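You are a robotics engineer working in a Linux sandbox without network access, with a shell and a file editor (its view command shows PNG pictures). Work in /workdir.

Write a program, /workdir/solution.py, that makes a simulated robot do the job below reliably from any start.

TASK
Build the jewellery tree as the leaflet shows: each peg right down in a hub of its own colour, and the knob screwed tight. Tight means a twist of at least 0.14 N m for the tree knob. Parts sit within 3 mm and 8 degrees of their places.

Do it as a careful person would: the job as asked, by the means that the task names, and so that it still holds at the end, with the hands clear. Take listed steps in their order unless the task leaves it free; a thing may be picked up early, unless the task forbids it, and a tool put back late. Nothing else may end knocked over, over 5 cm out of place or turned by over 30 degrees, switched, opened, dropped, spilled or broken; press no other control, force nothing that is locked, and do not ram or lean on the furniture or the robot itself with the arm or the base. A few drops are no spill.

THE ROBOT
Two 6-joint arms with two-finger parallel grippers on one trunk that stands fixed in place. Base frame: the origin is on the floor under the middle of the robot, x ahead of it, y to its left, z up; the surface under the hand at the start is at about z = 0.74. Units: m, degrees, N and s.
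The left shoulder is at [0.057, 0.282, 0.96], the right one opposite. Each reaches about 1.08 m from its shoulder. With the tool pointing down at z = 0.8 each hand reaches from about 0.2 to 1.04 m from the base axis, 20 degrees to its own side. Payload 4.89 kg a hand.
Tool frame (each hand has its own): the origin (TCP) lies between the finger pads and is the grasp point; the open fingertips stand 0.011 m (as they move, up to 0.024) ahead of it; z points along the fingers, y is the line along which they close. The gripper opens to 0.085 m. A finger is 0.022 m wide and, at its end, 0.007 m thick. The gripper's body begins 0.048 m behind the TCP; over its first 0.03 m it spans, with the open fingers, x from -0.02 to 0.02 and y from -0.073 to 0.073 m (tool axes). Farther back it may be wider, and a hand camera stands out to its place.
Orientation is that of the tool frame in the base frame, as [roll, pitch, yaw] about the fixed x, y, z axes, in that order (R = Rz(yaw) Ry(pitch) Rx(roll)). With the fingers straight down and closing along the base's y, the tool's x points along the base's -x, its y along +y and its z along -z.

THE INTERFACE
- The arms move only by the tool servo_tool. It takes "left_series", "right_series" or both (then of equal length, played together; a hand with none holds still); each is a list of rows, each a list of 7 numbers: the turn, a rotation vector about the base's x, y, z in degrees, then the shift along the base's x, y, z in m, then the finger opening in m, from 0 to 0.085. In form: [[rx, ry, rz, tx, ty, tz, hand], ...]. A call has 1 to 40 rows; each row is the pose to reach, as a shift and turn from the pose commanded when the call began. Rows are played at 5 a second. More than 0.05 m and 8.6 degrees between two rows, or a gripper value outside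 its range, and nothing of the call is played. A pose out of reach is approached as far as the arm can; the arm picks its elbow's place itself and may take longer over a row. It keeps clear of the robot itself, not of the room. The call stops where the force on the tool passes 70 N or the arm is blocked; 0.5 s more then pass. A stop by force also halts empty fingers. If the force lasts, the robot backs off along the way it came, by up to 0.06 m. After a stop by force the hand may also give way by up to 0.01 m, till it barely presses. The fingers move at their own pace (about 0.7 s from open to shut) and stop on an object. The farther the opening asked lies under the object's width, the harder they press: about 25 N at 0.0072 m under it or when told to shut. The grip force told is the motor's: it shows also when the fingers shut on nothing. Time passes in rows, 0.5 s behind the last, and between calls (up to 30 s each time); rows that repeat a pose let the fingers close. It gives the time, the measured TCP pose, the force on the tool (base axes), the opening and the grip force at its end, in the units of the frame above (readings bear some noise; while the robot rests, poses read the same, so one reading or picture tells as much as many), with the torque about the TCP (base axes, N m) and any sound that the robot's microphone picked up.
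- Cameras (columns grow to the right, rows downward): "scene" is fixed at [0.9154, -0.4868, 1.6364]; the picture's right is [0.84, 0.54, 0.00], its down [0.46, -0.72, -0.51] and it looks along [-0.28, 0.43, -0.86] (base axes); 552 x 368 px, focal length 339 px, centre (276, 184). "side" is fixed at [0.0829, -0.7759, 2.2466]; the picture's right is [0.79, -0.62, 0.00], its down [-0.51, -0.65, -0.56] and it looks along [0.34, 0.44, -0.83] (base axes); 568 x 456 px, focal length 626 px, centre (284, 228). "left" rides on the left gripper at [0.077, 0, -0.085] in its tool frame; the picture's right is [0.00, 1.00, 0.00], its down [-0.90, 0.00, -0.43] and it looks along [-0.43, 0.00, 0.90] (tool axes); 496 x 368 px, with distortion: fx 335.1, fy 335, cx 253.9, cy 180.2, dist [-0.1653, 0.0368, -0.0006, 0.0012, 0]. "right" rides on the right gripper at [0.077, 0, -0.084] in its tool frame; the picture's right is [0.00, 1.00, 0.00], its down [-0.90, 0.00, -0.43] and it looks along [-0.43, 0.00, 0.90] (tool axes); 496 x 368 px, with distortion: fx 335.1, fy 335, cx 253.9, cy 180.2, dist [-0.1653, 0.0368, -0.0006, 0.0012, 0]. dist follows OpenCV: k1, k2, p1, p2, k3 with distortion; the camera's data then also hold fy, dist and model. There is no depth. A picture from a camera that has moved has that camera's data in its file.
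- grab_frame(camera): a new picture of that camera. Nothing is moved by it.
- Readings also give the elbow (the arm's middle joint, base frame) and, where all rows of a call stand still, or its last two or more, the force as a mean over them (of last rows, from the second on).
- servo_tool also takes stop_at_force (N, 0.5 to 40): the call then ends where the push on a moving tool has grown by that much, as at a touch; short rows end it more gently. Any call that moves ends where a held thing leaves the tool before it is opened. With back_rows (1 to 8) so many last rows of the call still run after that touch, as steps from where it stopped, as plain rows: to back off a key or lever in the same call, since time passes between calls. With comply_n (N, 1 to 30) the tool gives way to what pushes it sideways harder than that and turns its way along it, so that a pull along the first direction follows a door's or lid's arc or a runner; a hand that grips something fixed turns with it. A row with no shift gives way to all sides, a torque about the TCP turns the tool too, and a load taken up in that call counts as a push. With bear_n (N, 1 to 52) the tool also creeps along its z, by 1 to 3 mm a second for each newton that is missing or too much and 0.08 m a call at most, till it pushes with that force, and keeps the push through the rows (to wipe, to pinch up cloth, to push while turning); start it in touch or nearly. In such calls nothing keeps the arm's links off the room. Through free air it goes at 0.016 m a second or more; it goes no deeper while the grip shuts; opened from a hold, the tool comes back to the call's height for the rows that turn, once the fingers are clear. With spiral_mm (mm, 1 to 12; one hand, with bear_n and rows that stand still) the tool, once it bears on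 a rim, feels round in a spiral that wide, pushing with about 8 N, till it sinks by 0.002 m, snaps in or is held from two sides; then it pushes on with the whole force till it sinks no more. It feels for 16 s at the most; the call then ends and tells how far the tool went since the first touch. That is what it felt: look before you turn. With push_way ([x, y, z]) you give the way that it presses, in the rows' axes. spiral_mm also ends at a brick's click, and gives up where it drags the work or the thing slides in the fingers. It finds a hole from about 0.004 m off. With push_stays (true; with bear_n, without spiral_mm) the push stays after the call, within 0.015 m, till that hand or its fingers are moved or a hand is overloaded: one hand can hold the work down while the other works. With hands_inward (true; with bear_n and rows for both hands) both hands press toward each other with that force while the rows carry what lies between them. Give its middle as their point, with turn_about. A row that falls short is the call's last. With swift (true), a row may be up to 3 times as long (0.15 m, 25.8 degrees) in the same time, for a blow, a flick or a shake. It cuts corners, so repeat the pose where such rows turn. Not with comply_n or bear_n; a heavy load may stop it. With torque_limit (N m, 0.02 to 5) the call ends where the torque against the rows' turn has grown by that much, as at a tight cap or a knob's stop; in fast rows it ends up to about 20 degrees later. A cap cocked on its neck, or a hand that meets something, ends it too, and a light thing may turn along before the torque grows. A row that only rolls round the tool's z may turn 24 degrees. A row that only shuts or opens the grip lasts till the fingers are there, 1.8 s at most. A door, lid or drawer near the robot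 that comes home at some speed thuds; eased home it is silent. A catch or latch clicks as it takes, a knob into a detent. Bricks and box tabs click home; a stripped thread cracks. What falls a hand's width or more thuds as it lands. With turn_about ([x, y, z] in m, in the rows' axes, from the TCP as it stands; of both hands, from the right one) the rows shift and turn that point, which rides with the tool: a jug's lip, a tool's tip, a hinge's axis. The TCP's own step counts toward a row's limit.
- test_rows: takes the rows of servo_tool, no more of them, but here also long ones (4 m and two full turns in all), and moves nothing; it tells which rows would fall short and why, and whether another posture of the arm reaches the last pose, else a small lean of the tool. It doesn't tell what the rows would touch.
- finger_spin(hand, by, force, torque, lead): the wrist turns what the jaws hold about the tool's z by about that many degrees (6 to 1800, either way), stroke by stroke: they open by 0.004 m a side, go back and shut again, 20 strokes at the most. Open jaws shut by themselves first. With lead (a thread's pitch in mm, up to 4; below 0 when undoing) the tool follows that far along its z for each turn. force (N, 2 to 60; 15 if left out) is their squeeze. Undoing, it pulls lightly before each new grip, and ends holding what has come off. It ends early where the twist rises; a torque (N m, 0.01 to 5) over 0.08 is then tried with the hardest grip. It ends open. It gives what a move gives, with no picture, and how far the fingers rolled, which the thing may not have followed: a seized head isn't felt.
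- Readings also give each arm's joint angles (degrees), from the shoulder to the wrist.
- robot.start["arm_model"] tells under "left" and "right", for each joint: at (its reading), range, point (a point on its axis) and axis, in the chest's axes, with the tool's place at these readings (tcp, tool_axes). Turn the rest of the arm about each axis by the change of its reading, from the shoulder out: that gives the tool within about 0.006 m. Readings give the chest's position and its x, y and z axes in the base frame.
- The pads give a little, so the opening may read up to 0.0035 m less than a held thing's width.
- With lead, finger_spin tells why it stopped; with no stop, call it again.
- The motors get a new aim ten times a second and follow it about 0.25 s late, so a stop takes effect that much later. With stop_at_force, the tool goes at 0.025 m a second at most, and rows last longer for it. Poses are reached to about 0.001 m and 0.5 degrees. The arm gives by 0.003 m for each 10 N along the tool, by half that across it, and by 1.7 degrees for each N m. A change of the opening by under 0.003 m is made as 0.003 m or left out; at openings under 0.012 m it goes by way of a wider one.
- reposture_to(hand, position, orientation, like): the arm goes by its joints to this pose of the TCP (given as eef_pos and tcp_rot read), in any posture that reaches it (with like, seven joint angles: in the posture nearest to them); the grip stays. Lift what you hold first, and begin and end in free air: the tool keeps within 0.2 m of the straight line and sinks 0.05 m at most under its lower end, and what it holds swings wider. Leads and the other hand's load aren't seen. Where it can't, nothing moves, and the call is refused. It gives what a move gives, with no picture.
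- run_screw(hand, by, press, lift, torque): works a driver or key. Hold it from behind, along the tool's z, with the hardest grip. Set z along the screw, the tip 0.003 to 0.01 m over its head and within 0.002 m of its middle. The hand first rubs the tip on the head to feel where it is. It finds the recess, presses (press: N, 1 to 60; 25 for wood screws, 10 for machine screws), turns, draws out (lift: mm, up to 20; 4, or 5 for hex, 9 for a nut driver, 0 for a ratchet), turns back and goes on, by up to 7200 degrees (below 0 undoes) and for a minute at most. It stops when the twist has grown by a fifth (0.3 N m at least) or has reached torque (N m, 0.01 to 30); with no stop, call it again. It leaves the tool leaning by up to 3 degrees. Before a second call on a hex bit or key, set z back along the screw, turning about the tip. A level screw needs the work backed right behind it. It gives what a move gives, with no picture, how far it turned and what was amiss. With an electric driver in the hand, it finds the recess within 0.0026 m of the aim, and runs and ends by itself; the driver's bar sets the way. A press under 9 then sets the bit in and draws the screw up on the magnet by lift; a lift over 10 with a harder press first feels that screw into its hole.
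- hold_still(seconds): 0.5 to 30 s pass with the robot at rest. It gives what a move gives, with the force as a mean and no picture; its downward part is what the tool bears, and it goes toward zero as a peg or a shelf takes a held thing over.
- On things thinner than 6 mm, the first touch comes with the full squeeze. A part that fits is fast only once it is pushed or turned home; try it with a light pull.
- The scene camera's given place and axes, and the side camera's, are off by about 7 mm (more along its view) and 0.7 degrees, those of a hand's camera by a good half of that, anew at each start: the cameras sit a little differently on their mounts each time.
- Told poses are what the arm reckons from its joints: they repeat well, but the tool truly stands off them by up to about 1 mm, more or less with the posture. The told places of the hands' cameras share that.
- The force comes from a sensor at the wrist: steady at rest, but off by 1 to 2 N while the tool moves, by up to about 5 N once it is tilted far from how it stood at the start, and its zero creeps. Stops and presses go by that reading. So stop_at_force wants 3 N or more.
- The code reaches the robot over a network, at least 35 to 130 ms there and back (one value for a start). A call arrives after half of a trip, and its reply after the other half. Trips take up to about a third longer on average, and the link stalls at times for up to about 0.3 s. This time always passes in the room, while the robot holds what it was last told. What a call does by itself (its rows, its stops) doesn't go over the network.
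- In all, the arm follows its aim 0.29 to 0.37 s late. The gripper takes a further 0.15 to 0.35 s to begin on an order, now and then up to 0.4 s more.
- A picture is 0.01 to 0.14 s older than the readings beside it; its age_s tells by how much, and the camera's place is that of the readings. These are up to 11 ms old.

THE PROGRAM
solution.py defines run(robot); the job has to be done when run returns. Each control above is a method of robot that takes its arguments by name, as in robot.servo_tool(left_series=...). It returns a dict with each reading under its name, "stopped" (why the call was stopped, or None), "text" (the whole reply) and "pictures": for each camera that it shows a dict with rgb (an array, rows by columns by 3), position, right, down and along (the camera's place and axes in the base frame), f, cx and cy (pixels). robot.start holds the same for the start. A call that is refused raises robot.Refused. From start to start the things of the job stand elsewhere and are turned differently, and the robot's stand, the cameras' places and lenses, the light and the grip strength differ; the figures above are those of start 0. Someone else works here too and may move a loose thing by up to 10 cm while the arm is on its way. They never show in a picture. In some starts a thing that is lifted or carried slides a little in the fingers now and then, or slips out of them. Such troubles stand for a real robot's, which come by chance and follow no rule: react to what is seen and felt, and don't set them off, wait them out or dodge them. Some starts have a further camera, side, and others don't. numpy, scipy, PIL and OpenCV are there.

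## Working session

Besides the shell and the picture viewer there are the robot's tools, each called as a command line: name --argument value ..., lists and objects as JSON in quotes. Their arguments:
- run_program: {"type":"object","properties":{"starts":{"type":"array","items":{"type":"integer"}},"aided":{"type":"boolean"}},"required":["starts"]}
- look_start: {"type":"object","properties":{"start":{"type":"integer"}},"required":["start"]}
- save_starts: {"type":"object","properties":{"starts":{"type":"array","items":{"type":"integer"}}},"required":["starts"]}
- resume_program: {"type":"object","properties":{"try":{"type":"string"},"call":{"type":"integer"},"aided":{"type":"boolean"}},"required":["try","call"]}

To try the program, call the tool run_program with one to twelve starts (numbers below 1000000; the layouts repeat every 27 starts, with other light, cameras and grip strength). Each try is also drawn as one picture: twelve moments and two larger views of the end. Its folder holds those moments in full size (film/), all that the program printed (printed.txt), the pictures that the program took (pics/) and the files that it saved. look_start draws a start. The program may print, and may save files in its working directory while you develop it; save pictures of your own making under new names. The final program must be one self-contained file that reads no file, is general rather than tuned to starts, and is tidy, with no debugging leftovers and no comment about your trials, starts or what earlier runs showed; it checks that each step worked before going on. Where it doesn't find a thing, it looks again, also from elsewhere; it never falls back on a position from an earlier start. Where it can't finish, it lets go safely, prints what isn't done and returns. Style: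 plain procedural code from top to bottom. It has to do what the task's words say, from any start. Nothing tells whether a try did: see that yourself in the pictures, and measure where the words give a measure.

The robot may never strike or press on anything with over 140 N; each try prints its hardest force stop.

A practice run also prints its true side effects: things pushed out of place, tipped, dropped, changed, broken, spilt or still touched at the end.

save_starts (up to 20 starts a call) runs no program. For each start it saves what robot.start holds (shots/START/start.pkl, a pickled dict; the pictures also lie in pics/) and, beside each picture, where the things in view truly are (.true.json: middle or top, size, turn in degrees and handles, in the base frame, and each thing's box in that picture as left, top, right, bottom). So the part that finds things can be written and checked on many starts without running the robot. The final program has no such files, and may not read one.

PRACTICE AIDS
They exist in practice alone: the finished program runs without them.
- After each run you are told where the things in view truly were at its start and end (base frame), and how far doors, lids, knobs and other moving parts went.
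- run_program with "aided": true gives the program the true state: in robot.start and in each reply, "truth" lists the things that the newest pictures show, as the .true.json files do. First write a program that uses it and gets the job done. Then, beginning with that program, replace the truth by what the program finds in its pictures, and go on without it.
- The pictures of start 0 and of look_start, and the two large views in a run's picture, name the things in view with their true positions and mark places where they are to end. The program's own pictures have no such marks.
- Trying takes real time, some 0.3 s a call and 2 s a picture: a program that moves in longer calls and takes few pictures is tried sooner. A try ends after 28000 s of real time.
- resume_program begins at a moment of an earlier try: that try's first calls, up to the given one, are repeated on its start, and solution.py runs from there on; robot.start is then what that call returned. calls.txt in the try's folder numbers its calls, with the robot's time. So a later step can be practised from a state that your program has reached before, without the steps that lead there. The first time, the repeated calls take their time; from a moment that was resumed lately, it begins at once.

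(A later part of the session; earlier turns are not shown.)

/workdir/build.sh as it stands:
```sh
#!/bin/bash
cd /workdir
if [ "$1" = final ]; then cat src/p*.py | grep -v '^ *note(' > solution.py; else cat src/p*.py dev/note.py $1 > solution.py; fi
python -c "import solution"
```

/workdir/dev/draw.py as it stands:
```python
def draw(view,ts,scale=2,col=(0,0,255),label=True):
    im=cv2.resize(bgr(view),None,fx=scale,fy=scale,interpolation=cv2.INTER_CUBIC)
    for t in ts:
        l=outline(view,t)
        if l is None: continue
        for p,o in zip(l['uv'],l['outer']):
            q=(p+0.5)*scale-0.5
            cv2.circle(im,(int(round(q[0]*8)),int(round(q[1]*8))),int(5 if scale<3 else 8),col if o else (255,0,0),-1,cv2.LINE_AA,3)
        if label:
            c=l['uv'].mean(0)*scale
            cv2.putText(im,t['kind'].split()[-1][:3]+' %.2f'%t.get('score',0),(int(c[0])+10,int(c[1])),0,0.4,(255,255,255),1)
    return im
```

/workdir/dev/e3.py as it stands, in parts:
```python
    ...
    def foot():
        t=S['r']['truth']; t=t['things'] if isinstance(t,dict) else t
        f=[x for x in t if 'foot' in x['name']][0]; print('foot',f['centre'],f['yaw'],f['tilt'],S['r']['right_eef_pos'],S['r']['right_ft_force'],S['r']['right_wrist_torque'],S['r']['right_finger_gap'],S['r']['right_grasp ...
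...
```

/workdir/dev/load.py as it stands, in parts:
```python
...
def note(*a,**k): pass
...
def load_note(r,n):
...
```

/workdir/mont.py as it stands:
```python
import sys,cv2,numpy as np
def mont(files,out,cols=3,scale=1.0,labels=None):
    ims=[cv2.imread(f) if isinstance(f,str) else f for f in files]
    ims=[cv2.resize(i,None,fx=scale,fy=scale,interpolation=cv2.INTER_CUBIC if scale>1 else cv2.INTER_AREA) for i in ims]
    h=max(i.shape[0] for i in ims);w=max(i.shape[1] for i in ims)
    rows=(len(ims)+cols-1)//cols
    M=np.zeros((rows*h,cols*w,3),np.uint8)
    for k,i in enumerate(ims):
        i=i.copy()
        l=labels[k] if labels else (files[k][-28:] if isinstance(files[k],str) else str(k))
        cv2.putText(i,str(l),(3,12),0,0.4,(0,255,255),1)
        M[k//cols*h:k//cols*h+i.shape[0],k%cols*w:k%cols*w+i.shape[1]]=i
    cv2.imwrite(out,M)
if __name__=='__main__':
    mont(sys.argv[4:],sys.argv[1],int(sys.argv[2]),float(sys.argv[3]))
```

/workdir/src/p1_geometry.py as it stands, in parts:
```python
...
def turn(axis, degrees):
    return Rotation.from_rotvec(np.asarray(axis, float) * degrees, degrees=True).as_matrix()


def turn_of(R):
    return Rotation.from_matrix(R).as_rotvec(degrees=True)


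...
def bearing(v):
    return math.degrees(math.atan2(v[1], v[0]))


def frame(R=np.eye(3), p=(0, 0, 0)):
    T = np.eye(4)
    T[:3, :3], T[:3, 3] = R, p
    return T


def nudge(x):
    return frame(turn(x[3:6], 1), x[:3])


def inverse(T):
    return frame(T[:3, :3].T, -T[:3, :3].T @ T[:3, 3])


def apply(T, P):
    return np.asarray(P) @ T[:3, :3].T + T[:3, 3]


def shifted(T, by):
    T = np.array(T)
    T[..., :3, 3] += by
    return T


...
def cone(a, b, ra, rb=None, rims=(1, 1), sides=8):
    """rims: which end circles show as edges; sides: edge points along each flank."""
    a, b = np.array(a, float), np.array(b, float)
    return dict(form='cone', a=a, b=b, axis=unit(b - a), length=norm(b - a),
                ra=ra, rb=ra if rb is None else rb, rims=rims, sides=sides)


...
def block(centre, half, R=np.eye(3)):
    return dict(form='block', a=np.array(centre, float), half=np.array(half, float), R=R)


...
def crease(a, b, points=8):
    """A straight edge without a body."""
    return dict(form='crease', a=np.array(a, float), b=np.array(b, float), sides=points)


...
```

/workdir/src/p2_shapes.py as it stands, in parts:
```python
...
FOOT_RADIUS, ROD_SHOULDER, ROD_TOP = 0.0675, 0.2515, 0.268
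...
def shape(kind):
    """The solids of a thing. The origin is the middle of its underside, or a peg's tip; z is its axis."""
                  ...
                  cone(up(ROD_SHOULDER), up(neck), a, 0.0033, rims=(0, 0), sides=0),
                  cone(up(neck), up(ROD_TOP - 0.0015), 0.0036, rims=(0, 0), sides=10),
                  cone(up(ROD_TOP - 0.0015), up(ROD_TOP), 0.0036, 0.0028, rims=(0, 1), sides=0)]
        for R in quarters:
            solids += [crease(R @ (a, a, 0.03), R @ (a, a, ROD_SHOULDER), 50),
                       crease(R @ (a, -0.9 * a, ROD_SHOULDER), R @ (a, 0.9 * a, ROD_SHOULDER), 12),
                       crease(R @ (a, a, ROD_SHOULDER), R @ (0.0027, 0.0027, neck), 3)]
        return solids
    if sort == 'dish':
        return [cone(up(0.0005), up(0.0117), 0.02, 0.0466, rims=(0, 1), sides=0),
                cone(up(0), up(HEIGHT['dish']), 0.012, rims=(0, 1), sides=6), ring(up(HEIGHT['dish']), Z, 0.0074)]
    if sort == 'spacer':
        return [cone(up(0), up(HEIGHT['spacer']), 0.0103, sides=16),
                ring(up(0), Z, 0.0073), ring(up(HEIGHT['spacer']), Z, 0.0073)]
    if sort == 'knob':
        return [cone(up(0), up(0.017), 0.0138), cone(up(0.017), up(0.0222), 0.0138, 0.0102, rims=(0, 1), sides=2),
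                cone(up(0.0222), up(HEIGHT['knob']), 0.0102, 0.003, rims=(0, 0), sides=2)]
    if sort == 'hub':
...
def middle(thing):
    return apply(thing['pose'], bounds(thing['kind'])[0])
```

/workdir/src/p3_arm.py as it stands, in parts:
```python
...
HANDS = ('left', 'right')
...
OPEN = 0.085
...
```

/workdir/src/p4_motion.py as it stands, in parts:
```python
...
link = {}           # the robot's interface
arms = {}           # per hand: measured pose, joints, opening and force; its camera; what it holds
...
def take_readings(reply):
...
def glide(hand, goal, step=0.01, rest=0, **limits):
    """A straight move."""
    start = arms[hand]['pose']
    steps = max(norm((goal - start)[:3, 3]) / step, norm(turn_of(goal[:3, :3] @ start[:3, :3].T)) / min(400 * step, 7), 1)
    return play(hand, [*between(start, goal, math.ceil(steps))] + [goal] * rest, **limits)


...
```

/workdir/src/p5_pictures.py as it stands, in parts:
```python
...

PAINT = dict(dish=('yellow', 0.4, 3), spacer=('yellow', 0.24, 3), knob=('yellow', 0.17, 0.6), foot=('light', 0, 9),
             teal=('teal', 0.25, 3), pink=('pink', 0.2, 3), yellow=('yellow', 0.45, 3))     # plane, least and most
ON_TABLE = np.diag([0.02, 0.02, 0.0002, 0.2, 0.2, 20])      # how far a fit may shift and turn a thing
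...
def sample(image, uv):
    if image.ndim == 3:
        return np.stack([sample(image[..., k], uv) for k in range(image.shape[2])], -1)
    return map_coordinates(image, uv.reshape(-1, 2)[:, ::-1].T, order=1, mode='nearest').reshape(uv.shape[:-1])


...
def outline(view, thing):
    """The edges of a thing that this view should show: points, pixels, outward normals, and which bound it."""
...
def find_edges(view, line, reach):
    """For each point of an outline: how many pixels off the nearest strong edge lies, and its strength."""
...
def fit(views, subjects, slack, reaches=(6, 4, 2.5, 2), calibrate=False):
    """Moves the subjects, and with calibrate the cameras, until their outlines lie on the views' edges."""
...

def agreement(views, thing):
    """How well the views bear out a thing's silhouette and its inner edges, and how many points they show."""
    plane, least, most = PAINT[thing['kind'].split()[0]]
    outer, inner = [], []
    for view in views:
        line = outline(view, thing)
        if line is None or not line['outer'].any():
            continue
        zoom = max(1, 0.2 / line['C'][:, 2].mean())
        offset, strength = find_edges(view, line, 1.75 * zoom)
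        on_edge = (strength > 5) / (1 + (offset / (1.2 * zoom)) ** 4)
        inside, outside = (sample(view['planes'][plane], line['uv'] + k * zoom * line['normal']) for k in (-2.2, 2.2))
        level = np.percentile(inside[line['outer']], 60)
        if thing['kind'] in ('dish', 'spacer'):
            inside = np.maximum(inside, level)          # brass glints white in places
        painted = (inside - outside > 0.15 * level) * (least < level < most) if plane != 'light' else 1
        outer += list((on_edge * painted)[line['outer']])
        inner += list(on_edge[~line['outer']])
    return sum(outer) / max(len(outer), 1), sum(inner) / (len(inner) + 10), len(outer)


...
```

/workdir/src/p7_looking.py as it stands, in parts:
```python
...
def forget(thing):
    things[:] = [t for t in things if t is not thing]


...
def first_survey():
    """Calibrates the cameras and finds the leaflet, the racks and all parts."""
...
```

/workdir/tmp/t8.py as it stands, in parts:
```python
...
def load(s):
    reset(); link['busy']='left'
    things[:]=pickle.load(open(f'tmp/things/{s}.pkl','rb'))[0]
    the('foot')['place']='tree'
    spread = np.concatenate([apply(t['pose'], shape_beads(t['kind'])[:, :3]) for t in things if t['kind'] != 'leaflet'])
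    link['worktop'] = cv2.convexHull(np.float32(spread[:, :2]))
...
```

View /workdir/tmp/a.png

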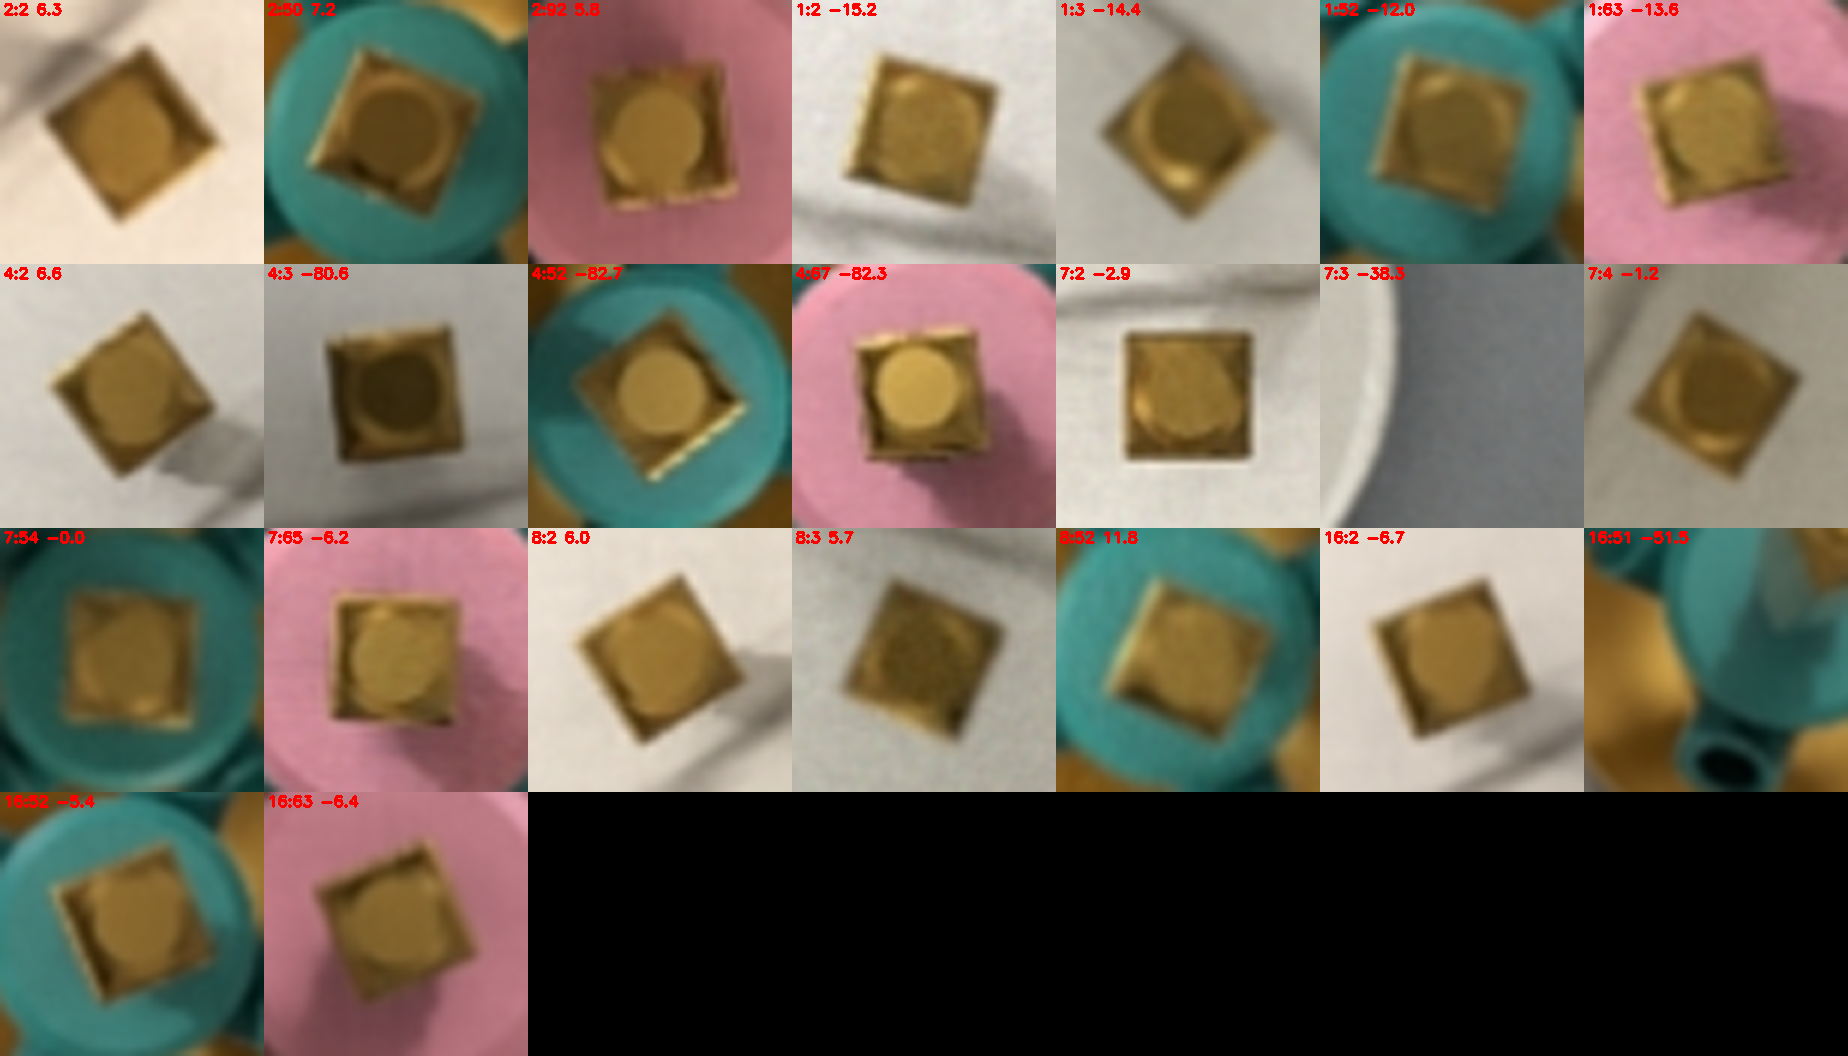

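```bash
cd /workdir && python - <<'EOF'
import re
s=open('src/p2_shapes.py').read()
s=s.replace("""    if sort == 'dish':
        return [cone(up(0.0005)""","""    if sort == 'square':
        a = 0.0049
        return [block(up(-0.0002), (a, a, 0.0002))] + [crease(R @ (a, -0.85 * a, 0), R @ (a, 0.85 * a, 0), 14) for R in quarters]
    if sort == 'dish':
        return [cone(up(0.0005)""")
open('src/p2_shapes.py','w').write(s)
s=open('src/p5_pictures.py').read()
s=s.replace("foot=('light', 0, 9),\n","foot=('light', 0, 9), square=('light', 0, 9),\n")
open('src/p5_pictures.py','w').write(s)
EOF
cat > tmp/h4.py <<'EOF'
exec(open('dev/load.py').read())
for run,n,l in pickle.load(open('tmp/rods.pkl','rb')):
    views,show=load_note(run,n); foot=show[0]; forget(foot); res=[]
    for spin in range(-45,45,15):
        sq=dict(kind='square',pose=foot['pose']@frame(turn(Z,spin),ROD_SHOULDER*Z))
        for r in ((5,3,2),(2,2,2)): fit(views,[sq],np.diag([0.002,0.002,0.001,0.1,0.1,15]),r)
        res.append((agreement(views,sq)[0],(bearing(sq['pose'][:3,0])+45)%90-45,(sq['pose'][:3,3]-apply(foot['pose'],ROD_SHOULDER*Z))*1000))
    res.sort(key=lambda r:-r[0])
    print(run[4:],n,' '.join('%.2f:%.1f'%r[:2] for r in res),res[0][2])
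EOF
python tmp/h4.py
```

```text
start2 2 1.00:6.1 1.00:6.1 1.00:6.1 1.00:6.1 1.00:6.0 0.61:41.5 [0.059 0.086 0.153]
start2 50 0.99:7.5 0.98:7.6 0.98:7.6 0.98:7.6 0.98:7.8 0.58:-31.8 [ 0.005 -0.002  0.979]
start2 92 0.98:6.1 0.98:6.4 0.98:6.4 0.98:6.4 0.98:6.5 0.54:-43.5 [ 0.044  0.014 -0.098]
start1 2 1.00:-14.5 1.00:-14.5 1.00:-14.5 1.00:-14.5 1.00:-14.5 0.54:30.5 [ 0.082 -0.04  -0.081]
start1 3 0.99:-14.8 0.99:-14.8 0.99:-14.8 0.99:-14.8 0.99:-14.8 0.57:27.0 [ 0.001 -0.04   0.434]
start1 52 0.99:-15.3 0.99:-15.3 0.99:-15.4 0.99:-15.5 0.99:-14.8 0.48:33.5 [-0.108  0.006  1.035]
start1 63 1.00:-14.9 1.00:-14.9 1.00:-15.0 1.00:-15.0 1.00:-14.9 0.54:27.8 [ 0.059  0.003 -0.034]
start4 2 1.00:6.9 1.00:6.9 1.00:6.9 1.00:6.9 1.00:6.8 0.51:38.8 [ 0.112 -0.08   0.369]
start4 3 1.00:7.0 1.00:7.0 1.00:7.0 1.00:7.0 1.00:7.0 0.57:-33.5 [ 0.009 -0.057  0.209]
start4 52 0.99:6.9 0.99:7.3 0.99:7.3 0.99:7.3 0.98:7.4 0.52:-34.3 [-0.001  0.05   0.506]
start4 67 0.99:7.9 0.99:7.9 0.99:7.9 0.99:7.8 0.67:-18.8 0.67:-40.0 [ 0.026 -0.221  0.107]
start7 2 1.00:-0.4 1.00:-0.4 1.00:-0.4 1.00:-0.4 1.00:-0.5 0.60:41.5 [-0.022 -0.029  0.985]
start7 3 0.25:-38.9 0.25:-39.0 0.25:-39.1 0.25:-40.0 0.15:-15.6 0.08:4.7 [ 0.079  0.17  -0.001]
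start7 4 1.00:-2.8 1.00:-2.8 1.00:-2.8 1.00:-2.8 1.00:-2.8 0.55:-41.8 [-0.002 -0.057  0.546]
start7 54 0.98:-2.8 0.98:-2.7 0.97:-2.4 0.97:-2.8 0.97:-2.2 0.43:44.8 [-0.069 -0.054  0.876]
start7 65 0.99:-3.1 0.99:-3.1 0.99:-3.1 0.99:-3.2 0.99:-3.2 0.58:34.0 [ 0.133 -0.11  -0.525]
start8 2 1.00:1.9 1.00:1.9 1.00:1.9 1.00:1.9 1.00:2.0 0.52:-34.8 [ 0.064 -0.071  0.438]
start8 3 1.00:6.1 1.00:6.1 1.00:6.1 1.00:6.1 1.00:6.1 0.49:-41.6 [ 0.003 -0.02  -0.243]
start8 52 0.93:7.0 0.93:7.0 0.93:7.0 0.93:7.0 0.58:26.2 0.47:-34.2 [0.021 0.14  0.639]
start16 2 1.00:-8.0 1.00:-8.0 1.00:-8.0 1.00:-8.0 1.00:-8.0 0.52:-36.0 [ 0.086  0.02  -0.08 ]
start16 51 0.55:21.2 0.55:28.4 0.54:23.3 0.53:-11.4 0.42:-36.8 0.42:-36.9 [-0.445 -0.283  0.068]
start16 52 0.99:-6.4 0.99:-6.5 0.99:-6.0 0.98:-5.6 0.98:-5.6 0.53:44.9 [ 0.133 -0.07   1.088]
start16 63 1.00:-6.5 1.00:-6.6 1.00:-6.6 1.00:-6.7 1.00:-6.7 0.50:29.3 [0.048 0.014 0.083]
```

```bash
cd /workdir && python - <<'EOF'
s=open('src/p5_pictures.py').read()
i=s.index('def agreement')
s=s[:i]+'''def support(views, thing):
    """For all points of a thing's outlines: whether it lies on an edge, has the right colour inside, and bounds it."""
    plane, least, most = PAINT[thing['kind'].split()[0]]
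    rows = [np.zeros((0, 3))]
    for view in views:
        line = outline(view, thing)
        if line is None or not line['outer'].any():
            continue
        zoom = max(1, 0.2 / line['C'][:, 2].mean())
        offset, strength = find_edges(view, line, 1.75 * zoom)
        on_edge = (strength > 5) / (1 + (offset / (1.2 * zoom)) ** 4)
        inside, outside = (sample(view['planes'][plane], line['uv'] + k * zoom * line['normal']) for k in (-2.2, 2.2))
        level = np.percentile(inside[line['outer']], 60)
        if thing['kind'] in ('dish', 'spacer'):
            inside = np.maximum(inside, level)          # brass glints white in places
        painted = (inside - outside > 0.15 * level) * (least < level < most) | (plane == 'light')
        rows.append(np.c_[on_edge, painted, line['outer']])
    on_edge, painted, outer = np.concatenate(rows).T
    return on_edge, painted, outer > 0


def agreement(views, thing):
    """How well the views bear out a thing's silhouette and its inner edges, and how many points they show."""
    on_edge, painted, outer = support(views, thing)
    return (on_edge * painted)[outer].sum() / max(outer.sum(), 1), on_edge[~outer].sum() / ((~outer).sum() + 10), outer.sum()


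def evidence(views, thing):
    """The points that speak for a pose, less those that speak against it."""
    on_edge, painted, outer = support(views, thing)
    return (on_edge * (0.7 + 0.3 * painted) - 0.5)[outer].sum() + 0.5 * (on_edge - 0.4)[~outer].sum()


def fit_well(views, thing, slack, enough=0.85):
    """Fits one thing from several beginnings and keeps the best, with a liking for small moves. Gives its score."""
    start, pivot, best = thing['pose'], middle(thing), (-np.inf, 0, None)
    beginnings = [(np.zeros(slack.shape[1]), reaches) for reaches in ((4, 2.5, 2), (8, 5, 3, 2), (14, 9, 6, 4, 2.5, 2))]
    beginnings += [(z, (12, 8, 5, 3, 2, 2)) for z in np.random.default_rng(0).normal(0, 1.5, (24, slack.shape[1]))]
    for k, (z, reaches) in enumerate(beginnings):
        if k >= 3 and best[1] > enough:
            break
        thing['pose'] = shifted(nudge(slack @ z) @ shifted(start, -pivot), pivot)
        fit(views, [thing], slack, reaches)
        fit(views, [thing], 0.5 * slack, (2, 2))
        moved = np.r_[middle(thing) - pivot, turn_of(thing['pose'][:3, :3] @ start[:3, :3].T)]
        z = np.linalg.lstsq(slack * [[1000], [1000], [1000], [1], [1], [1]], moved * [1000, 1000, 1000, 1, 1, 1], rcond=None)[0]
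        worth = evidence(views, thing) - 2 * math.log1p(z @ z)
        link.setdefault('cands', []).append((worth, evidence(views, thing), moved, agreement(views, thing)))
        best = max(best, (worth, agreement(views, thing)[0], thing['pose']), key=lambda b: b[0])
    thing['pose'] = best[2]
    return best[1]


'''
open('src/p5_pictures.py','w').write(s)
EOF
cat > tmp/h5.py <<'EOF'
exec(open('dev/load.py').read())
import re
np.set_printoptions(precision=1)
part=int(sys.argv[1]); ims=[]
for run,n,l in pickle.load(open('tmp/heldpegs.pkl','rb'))[part::2]:
    views,show=load_note(run,n); held=show[0]
    if 'told' not in views[0] or np.abs(views[0]['tool']-np.eye(4)).max()>0:
        views=[{**v,'told':inverse(v['tool'])@v['told'],'tool':np.eye(4)} for v in views]
    hand=views[0]['hand']
    held['pose']=before=held['in hand']
    slack = np.c_[np.diag([0.002, 0.001, 0.002, 0.5, 3, 0.5]), np.r_[0, 0, 0, 2 * before[:3, 2]]]
    link['cands']=[]; fit_well(views,held,slack,2)
    C=sorted(link['cands'],key=lambda c:-c[0]); tip=lambda c:apply(shifted(nudge(c[2])@shifted(before,-middle({**held,'pose':before})),middle({**held,'pose':before})),(0,0,0))
    ax=before[:3,2]; lat=lambda c:(tip(c)-before[:3,3])@np.cross(Y,ax)*1000
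    alt=next((c for c in C if abs(lat(c)-lat(C[0]))>1),None)
    f=lambda c:'w%.1f e%.1f lat%.1f rot%.1f s%.2f'%(c[0],c[1],lat(c),c[2][4],c[3][0])
    first=max(link['cands'][:3],key=lambda c:c[0])
    print(run[9:],n,f(C[0]),'| alt',f(alt) if alt else '', '| first3 lat%.1f'%lat(first),flush=True)
EOF
(python tmp/h5.py 0 > tmp/o0.txt & python tmp/h5.py 1 > tmp/o1.txt; wait); cat tmp/o0.txt tmp/o1.txt | sort -n -k1 -k2
```

```text
1 21 w33.4 e34.0 lat0.9 rot0.0 s0.88 | alt w22.5 e27.8 lat-6.7 rot4.4 s0.66 | first3 lat0.9
1 29 w38.4 e39.4 lat1.4 rot0.2 s0.99 | alt w23.3 e27.7 lat-1.3 rot1.7 s0.80 | first3 lat1.4
1 37 w26.6 e27.4 lat0.7 rot-0.1 s0.83 | alt w22.8 e26.9 lat2.3 rot-1.0 s0.70 | first3 lat0.7
1 45 w21.2 e21.7 lat0.9 rot0.0 s0.73 | alt w19.9 e22.4 lat2.2 rot-0.8 s0.67 | first3 lat0.9
1 75 w26.8 e28.6 lat0.0 rot0.1 s0.99 | alt w19.9 e26.3 lat-11.1 rot10.0 s0.95 | first3 lat0.0
1 83 w26.8 e29.1 lat-0.0 rot0.2 s0.84 | alt w19.4 e23.5 lat-4.7 rot4.7 s0.73 | first3 lat0.0
1 91 w26.5 e28.1 lat1.2 rot0.2 s0.98 | alt w21.9 e24.5 lat-2.6 rot3.6 s0.75 | first3 lat1.2
1 99 w28.9 e31.0 lat1.8 rot0.4 s0.91 | alt w22.9 e26.4 lat-3.7 rot5.6 s0.69 | first3 lat1.8
2 23 w17.8 e18.6 lat0.2 rot0.1 s0.96 | alt w10.7 e13.9 lat-5.9 rot3.5 s0.67 | first3 lat0.2
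2 30 w18.2 e19.3 lat0.8 rot-0.0 s0.92 | alt w13.6 e18.7 lat5.0 rot-2.4 s0.74 | first3 lat0.8
2 37 w17.8 e18.9 lat0.6 rot-0.1 s0.93 | alt w10.3 e13.6 lat-6.1 rot3.7 s0.74 | first3 lat0.6
2 44 w18.8 e19.1 lat0.3 rot0.1 s1.00 | alt w12.1 e15.8 lat-7.0 rot4.2 s0.65 | first3 lat0.3
2 64 w19.2 e20.3 lat0.5 rot0.3 s1.00 | alt w8.8 e13.9 lat-7.5 rot6.0 s0.78 | first3 lat0.5
2 71 w16.9 e18.0 lat0.7 rot0.2 s0.82 | alt w10.9 e15.7 lat8.8 rot-5.4 s0.89 | first3 lat0.7
2 78 w18.5 e19.7 lat0.1 rot0.2 s0.98 | alt w13.6 e15.9 lat4.0 rot-2.5 s0.79 | first3 lat0.4
2 86 w12.3 e13.3 lat0.5 rot0.5 s0.83 | alt w12.2 e13.9 lat2.3 rot-0.7 s0.92 | first3 lat0.5
2 107 w12.1 e14.6 lat1.6 rot0.3 s0.93 | alt w8.8 e12.1 lat-2.6 rot4.2 s0.71 | first3 lat1.6
2 114 w15.0 e17.0 lat0.2 rot0.5 s1.00 | alt w8.4 e13.6 lat-5.1 rot5.6 s0.76 | first3 lat0.2
2 121 w18.5 e22.1 lat1.2 rot-0.2 s0.96 | alt w13.0 e17.5 lat-2.3 rot3.5 s0.81 | first3 lat1.2
2 128 w11.3 e14.1 lat2.4 rot-0.2 s0.99 | alt w7.9 e12.9 lat-6.7 rot8.5 s0.91 | first3 lat2.5
4 21 w34.6 e35.5 lat0.8 rot-0.0 s0.94 | alt w16.7 e22.0 lat-6.2 rot4.0 s0.71 | first3 lat0.6
4 29 w35.4 e36.7 lat0.3 rot-0.2 s0.96 | alt w26.0 e29.7 lat-6.6 rot3.9 s0.75 | first3 lat0.3
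4 37 w26.3 e27.6 lat0.5 rot-0.7 s0.86 | alt w15.0 e20.4 lat-6.7 rot3.6 s0.67 | first3 lat0.5
4 45 w36.9 e38.2 lat0.5 rot0.1 s0.97 | alt w22.4 e25.9 lat-5.7 rot3.6 s0.74 | first3 lat0.5
4 79 w29.1 e30.1 lat-0.4 rot0.2 s0.99 | alt w17.8 e22.9 lat-7.1 rot6.2 s0.71 | first3 lat-0.4
4 87 w25.3 e27.8 lat1.1 rot0.3 s0.89 | alt w25.3 e29.2 lat4.5 rot-3.1 s0.88 | first3 lat1.1
4 95 w25.8 e27.4 lat0.9 rot0.3 s0.92 | alt w20.3 e23.8 lat-4.2 rot5.6 s0.74 | first3 lat1.1
4 103 w32.9 e34.5 lat0.5 rot0.4 s0.99 | alt w19.3 e24.2 lat-2.9 rot3.3 s0.60 | first3 lat0.3
7 22 w36.4 e37.5 lat0.4 rot-0.3 s0.97 | alt w23.2 e27.0 lat-7.2 rot4.1 s0.73 | first3 lat0.3
7 30 w24.8 e26.4 lat1.0 rot0.0 s0.81 | alt w13.0 e18.1 lat-5.6 rot3.7 s0.58 | first3 lat1.0
7 38 w39.4 e40.3 lat-0.7 rot0.4 s0.88 | alt w21.8 e25.3 lat3.7 rot-2.3 s0.68 | first3 lat-0.7
7 47 w35.3 e35.9 lat0.5 rot-0.3 s0.90 | alt w23.5 e27.1 lat3.3 rot-1.9 s0.75 | first3 lat0.5
7 77 w33.2 e36.6 lat0.7 rot0.3 s0.71 | alt w23.4 e28.7 lat8.1 rot-6.8 s0.55 | first3 lat0.6
7 85 w20.5 e22.2 lat1.6 rot-0.0 s0.88 | alt w13.1 e15.6 lat-2.3 rot3.6 s0.61 | first3 lat1.6
7 93 w27.2 e29.1 lat-0.6 rot0.3 s0.80 | alt w18.8 e24.6 lat-6.5 rot5.9 s0.60 | first3 lat-0.6
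7 102 w29.3 e32.4 lat-0.6 rot1.3 s0.93 | alt w18.6 e23.2 lat7.6 rot-7.1 s0.75 | first3 lat-0.9
8 21 w31.6 e33.4 lat0.4 rot-0.1 s0.93 | alt w20.4 e25.4 lat-5.1 rot2.9 s0.69 | first3 lat0.4
8 29 w33.0 e33.2 lat0.3 rot0.1 s0.92 | alt w19.8 e22.9 lat-4.5 rot3.3 s0.72 | first3 lat0.3
8 37 w36.5 e37.1 lat-0.3 rot0.0 s0.97 | alt w21.6 e27.1 lat-6.7 rot3.6 s0.58 | first3 lat-0.3
8 45 w37.0 e37.4 lat0.6 rot-0.2 s0.98 | alt w26.6 e29.5 lat-4.9 rot2.9 s0.75 | first3 lat0.6
16 20 w36.4 e38.1 lat0.4 rot0.3 s0.89 | alt w33.0 e36.4 lat2.8 rot-1.0 s0.85 | first3 lat0.4
16 28 w38.5 e39.3 lat0.9 rot0.0 s0.95 | alt w21.8 e25.4 lat-6.8 rot4.3 s0.60 | first3 lat0.8
16 36 w23.3 e25.6 lat2.1 rot-0.1 s0.79 | alt w12.7 e15.4 lat-3.5 rot3.1 s0.59 | first3 lat2.1
16 44 w29.7 e32.7 lat0.7 rot-0.0 s0.60 | alt w25.4 e30.7 lat2.6 rot-1.0 s0.60 | first3 lat0.7
16 75 w26.7 e28.7 lat0.2 rot0.5 s0.99 | alt w19.2 e23.7 lat-3.1 rot3.4 s0.72 | first3 lat0.1
16 83 w36.8 e40.9 lat2.2 rot0.6 s0.84 | alt w23.6 e27.3 lat-2.9 rot4.8 s0.71 | first3 lat1.8
16 91 w25.2 e29.0 lat0.3 rot0.3 s0.70 | alt w22.7 e27.8 lat7.4 rot-6.6 s0.86 | first3 lat0.1
16 99 w28.2 e30.4 lat1.4 rot0.3 s0.98 | alt w19.7 e26.5 lat-9.9 rot10.5 s0.86 | first3 lat1.4
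```

```bash
cd /workdir && cat > dev/e16.py <<'EOF'
def run(robot):
    link.update(robot=robot, busy='left')
    for hand in HANDS:
        arms[hand] = {'hand': hand, 'held': None, 'opening': OPEN, 'mount error': np.zeros(6)}
    take_readings(robot.start)
    for hand in HANDS:
        glide(hand, shifted(arms[hand]['pose'], (1.11 - arms[hand]['pose'][2, 3]) * Z), 0.03)
    import time; t=time.process_time()
    first_survey()
    note('things', link['time'], time.process_time()-t, sorted(round(t.get('score',1),2) for t in things)[:4], save=True)
EOF
./build.sh dev/e16.py
```

```text
(no output)
```

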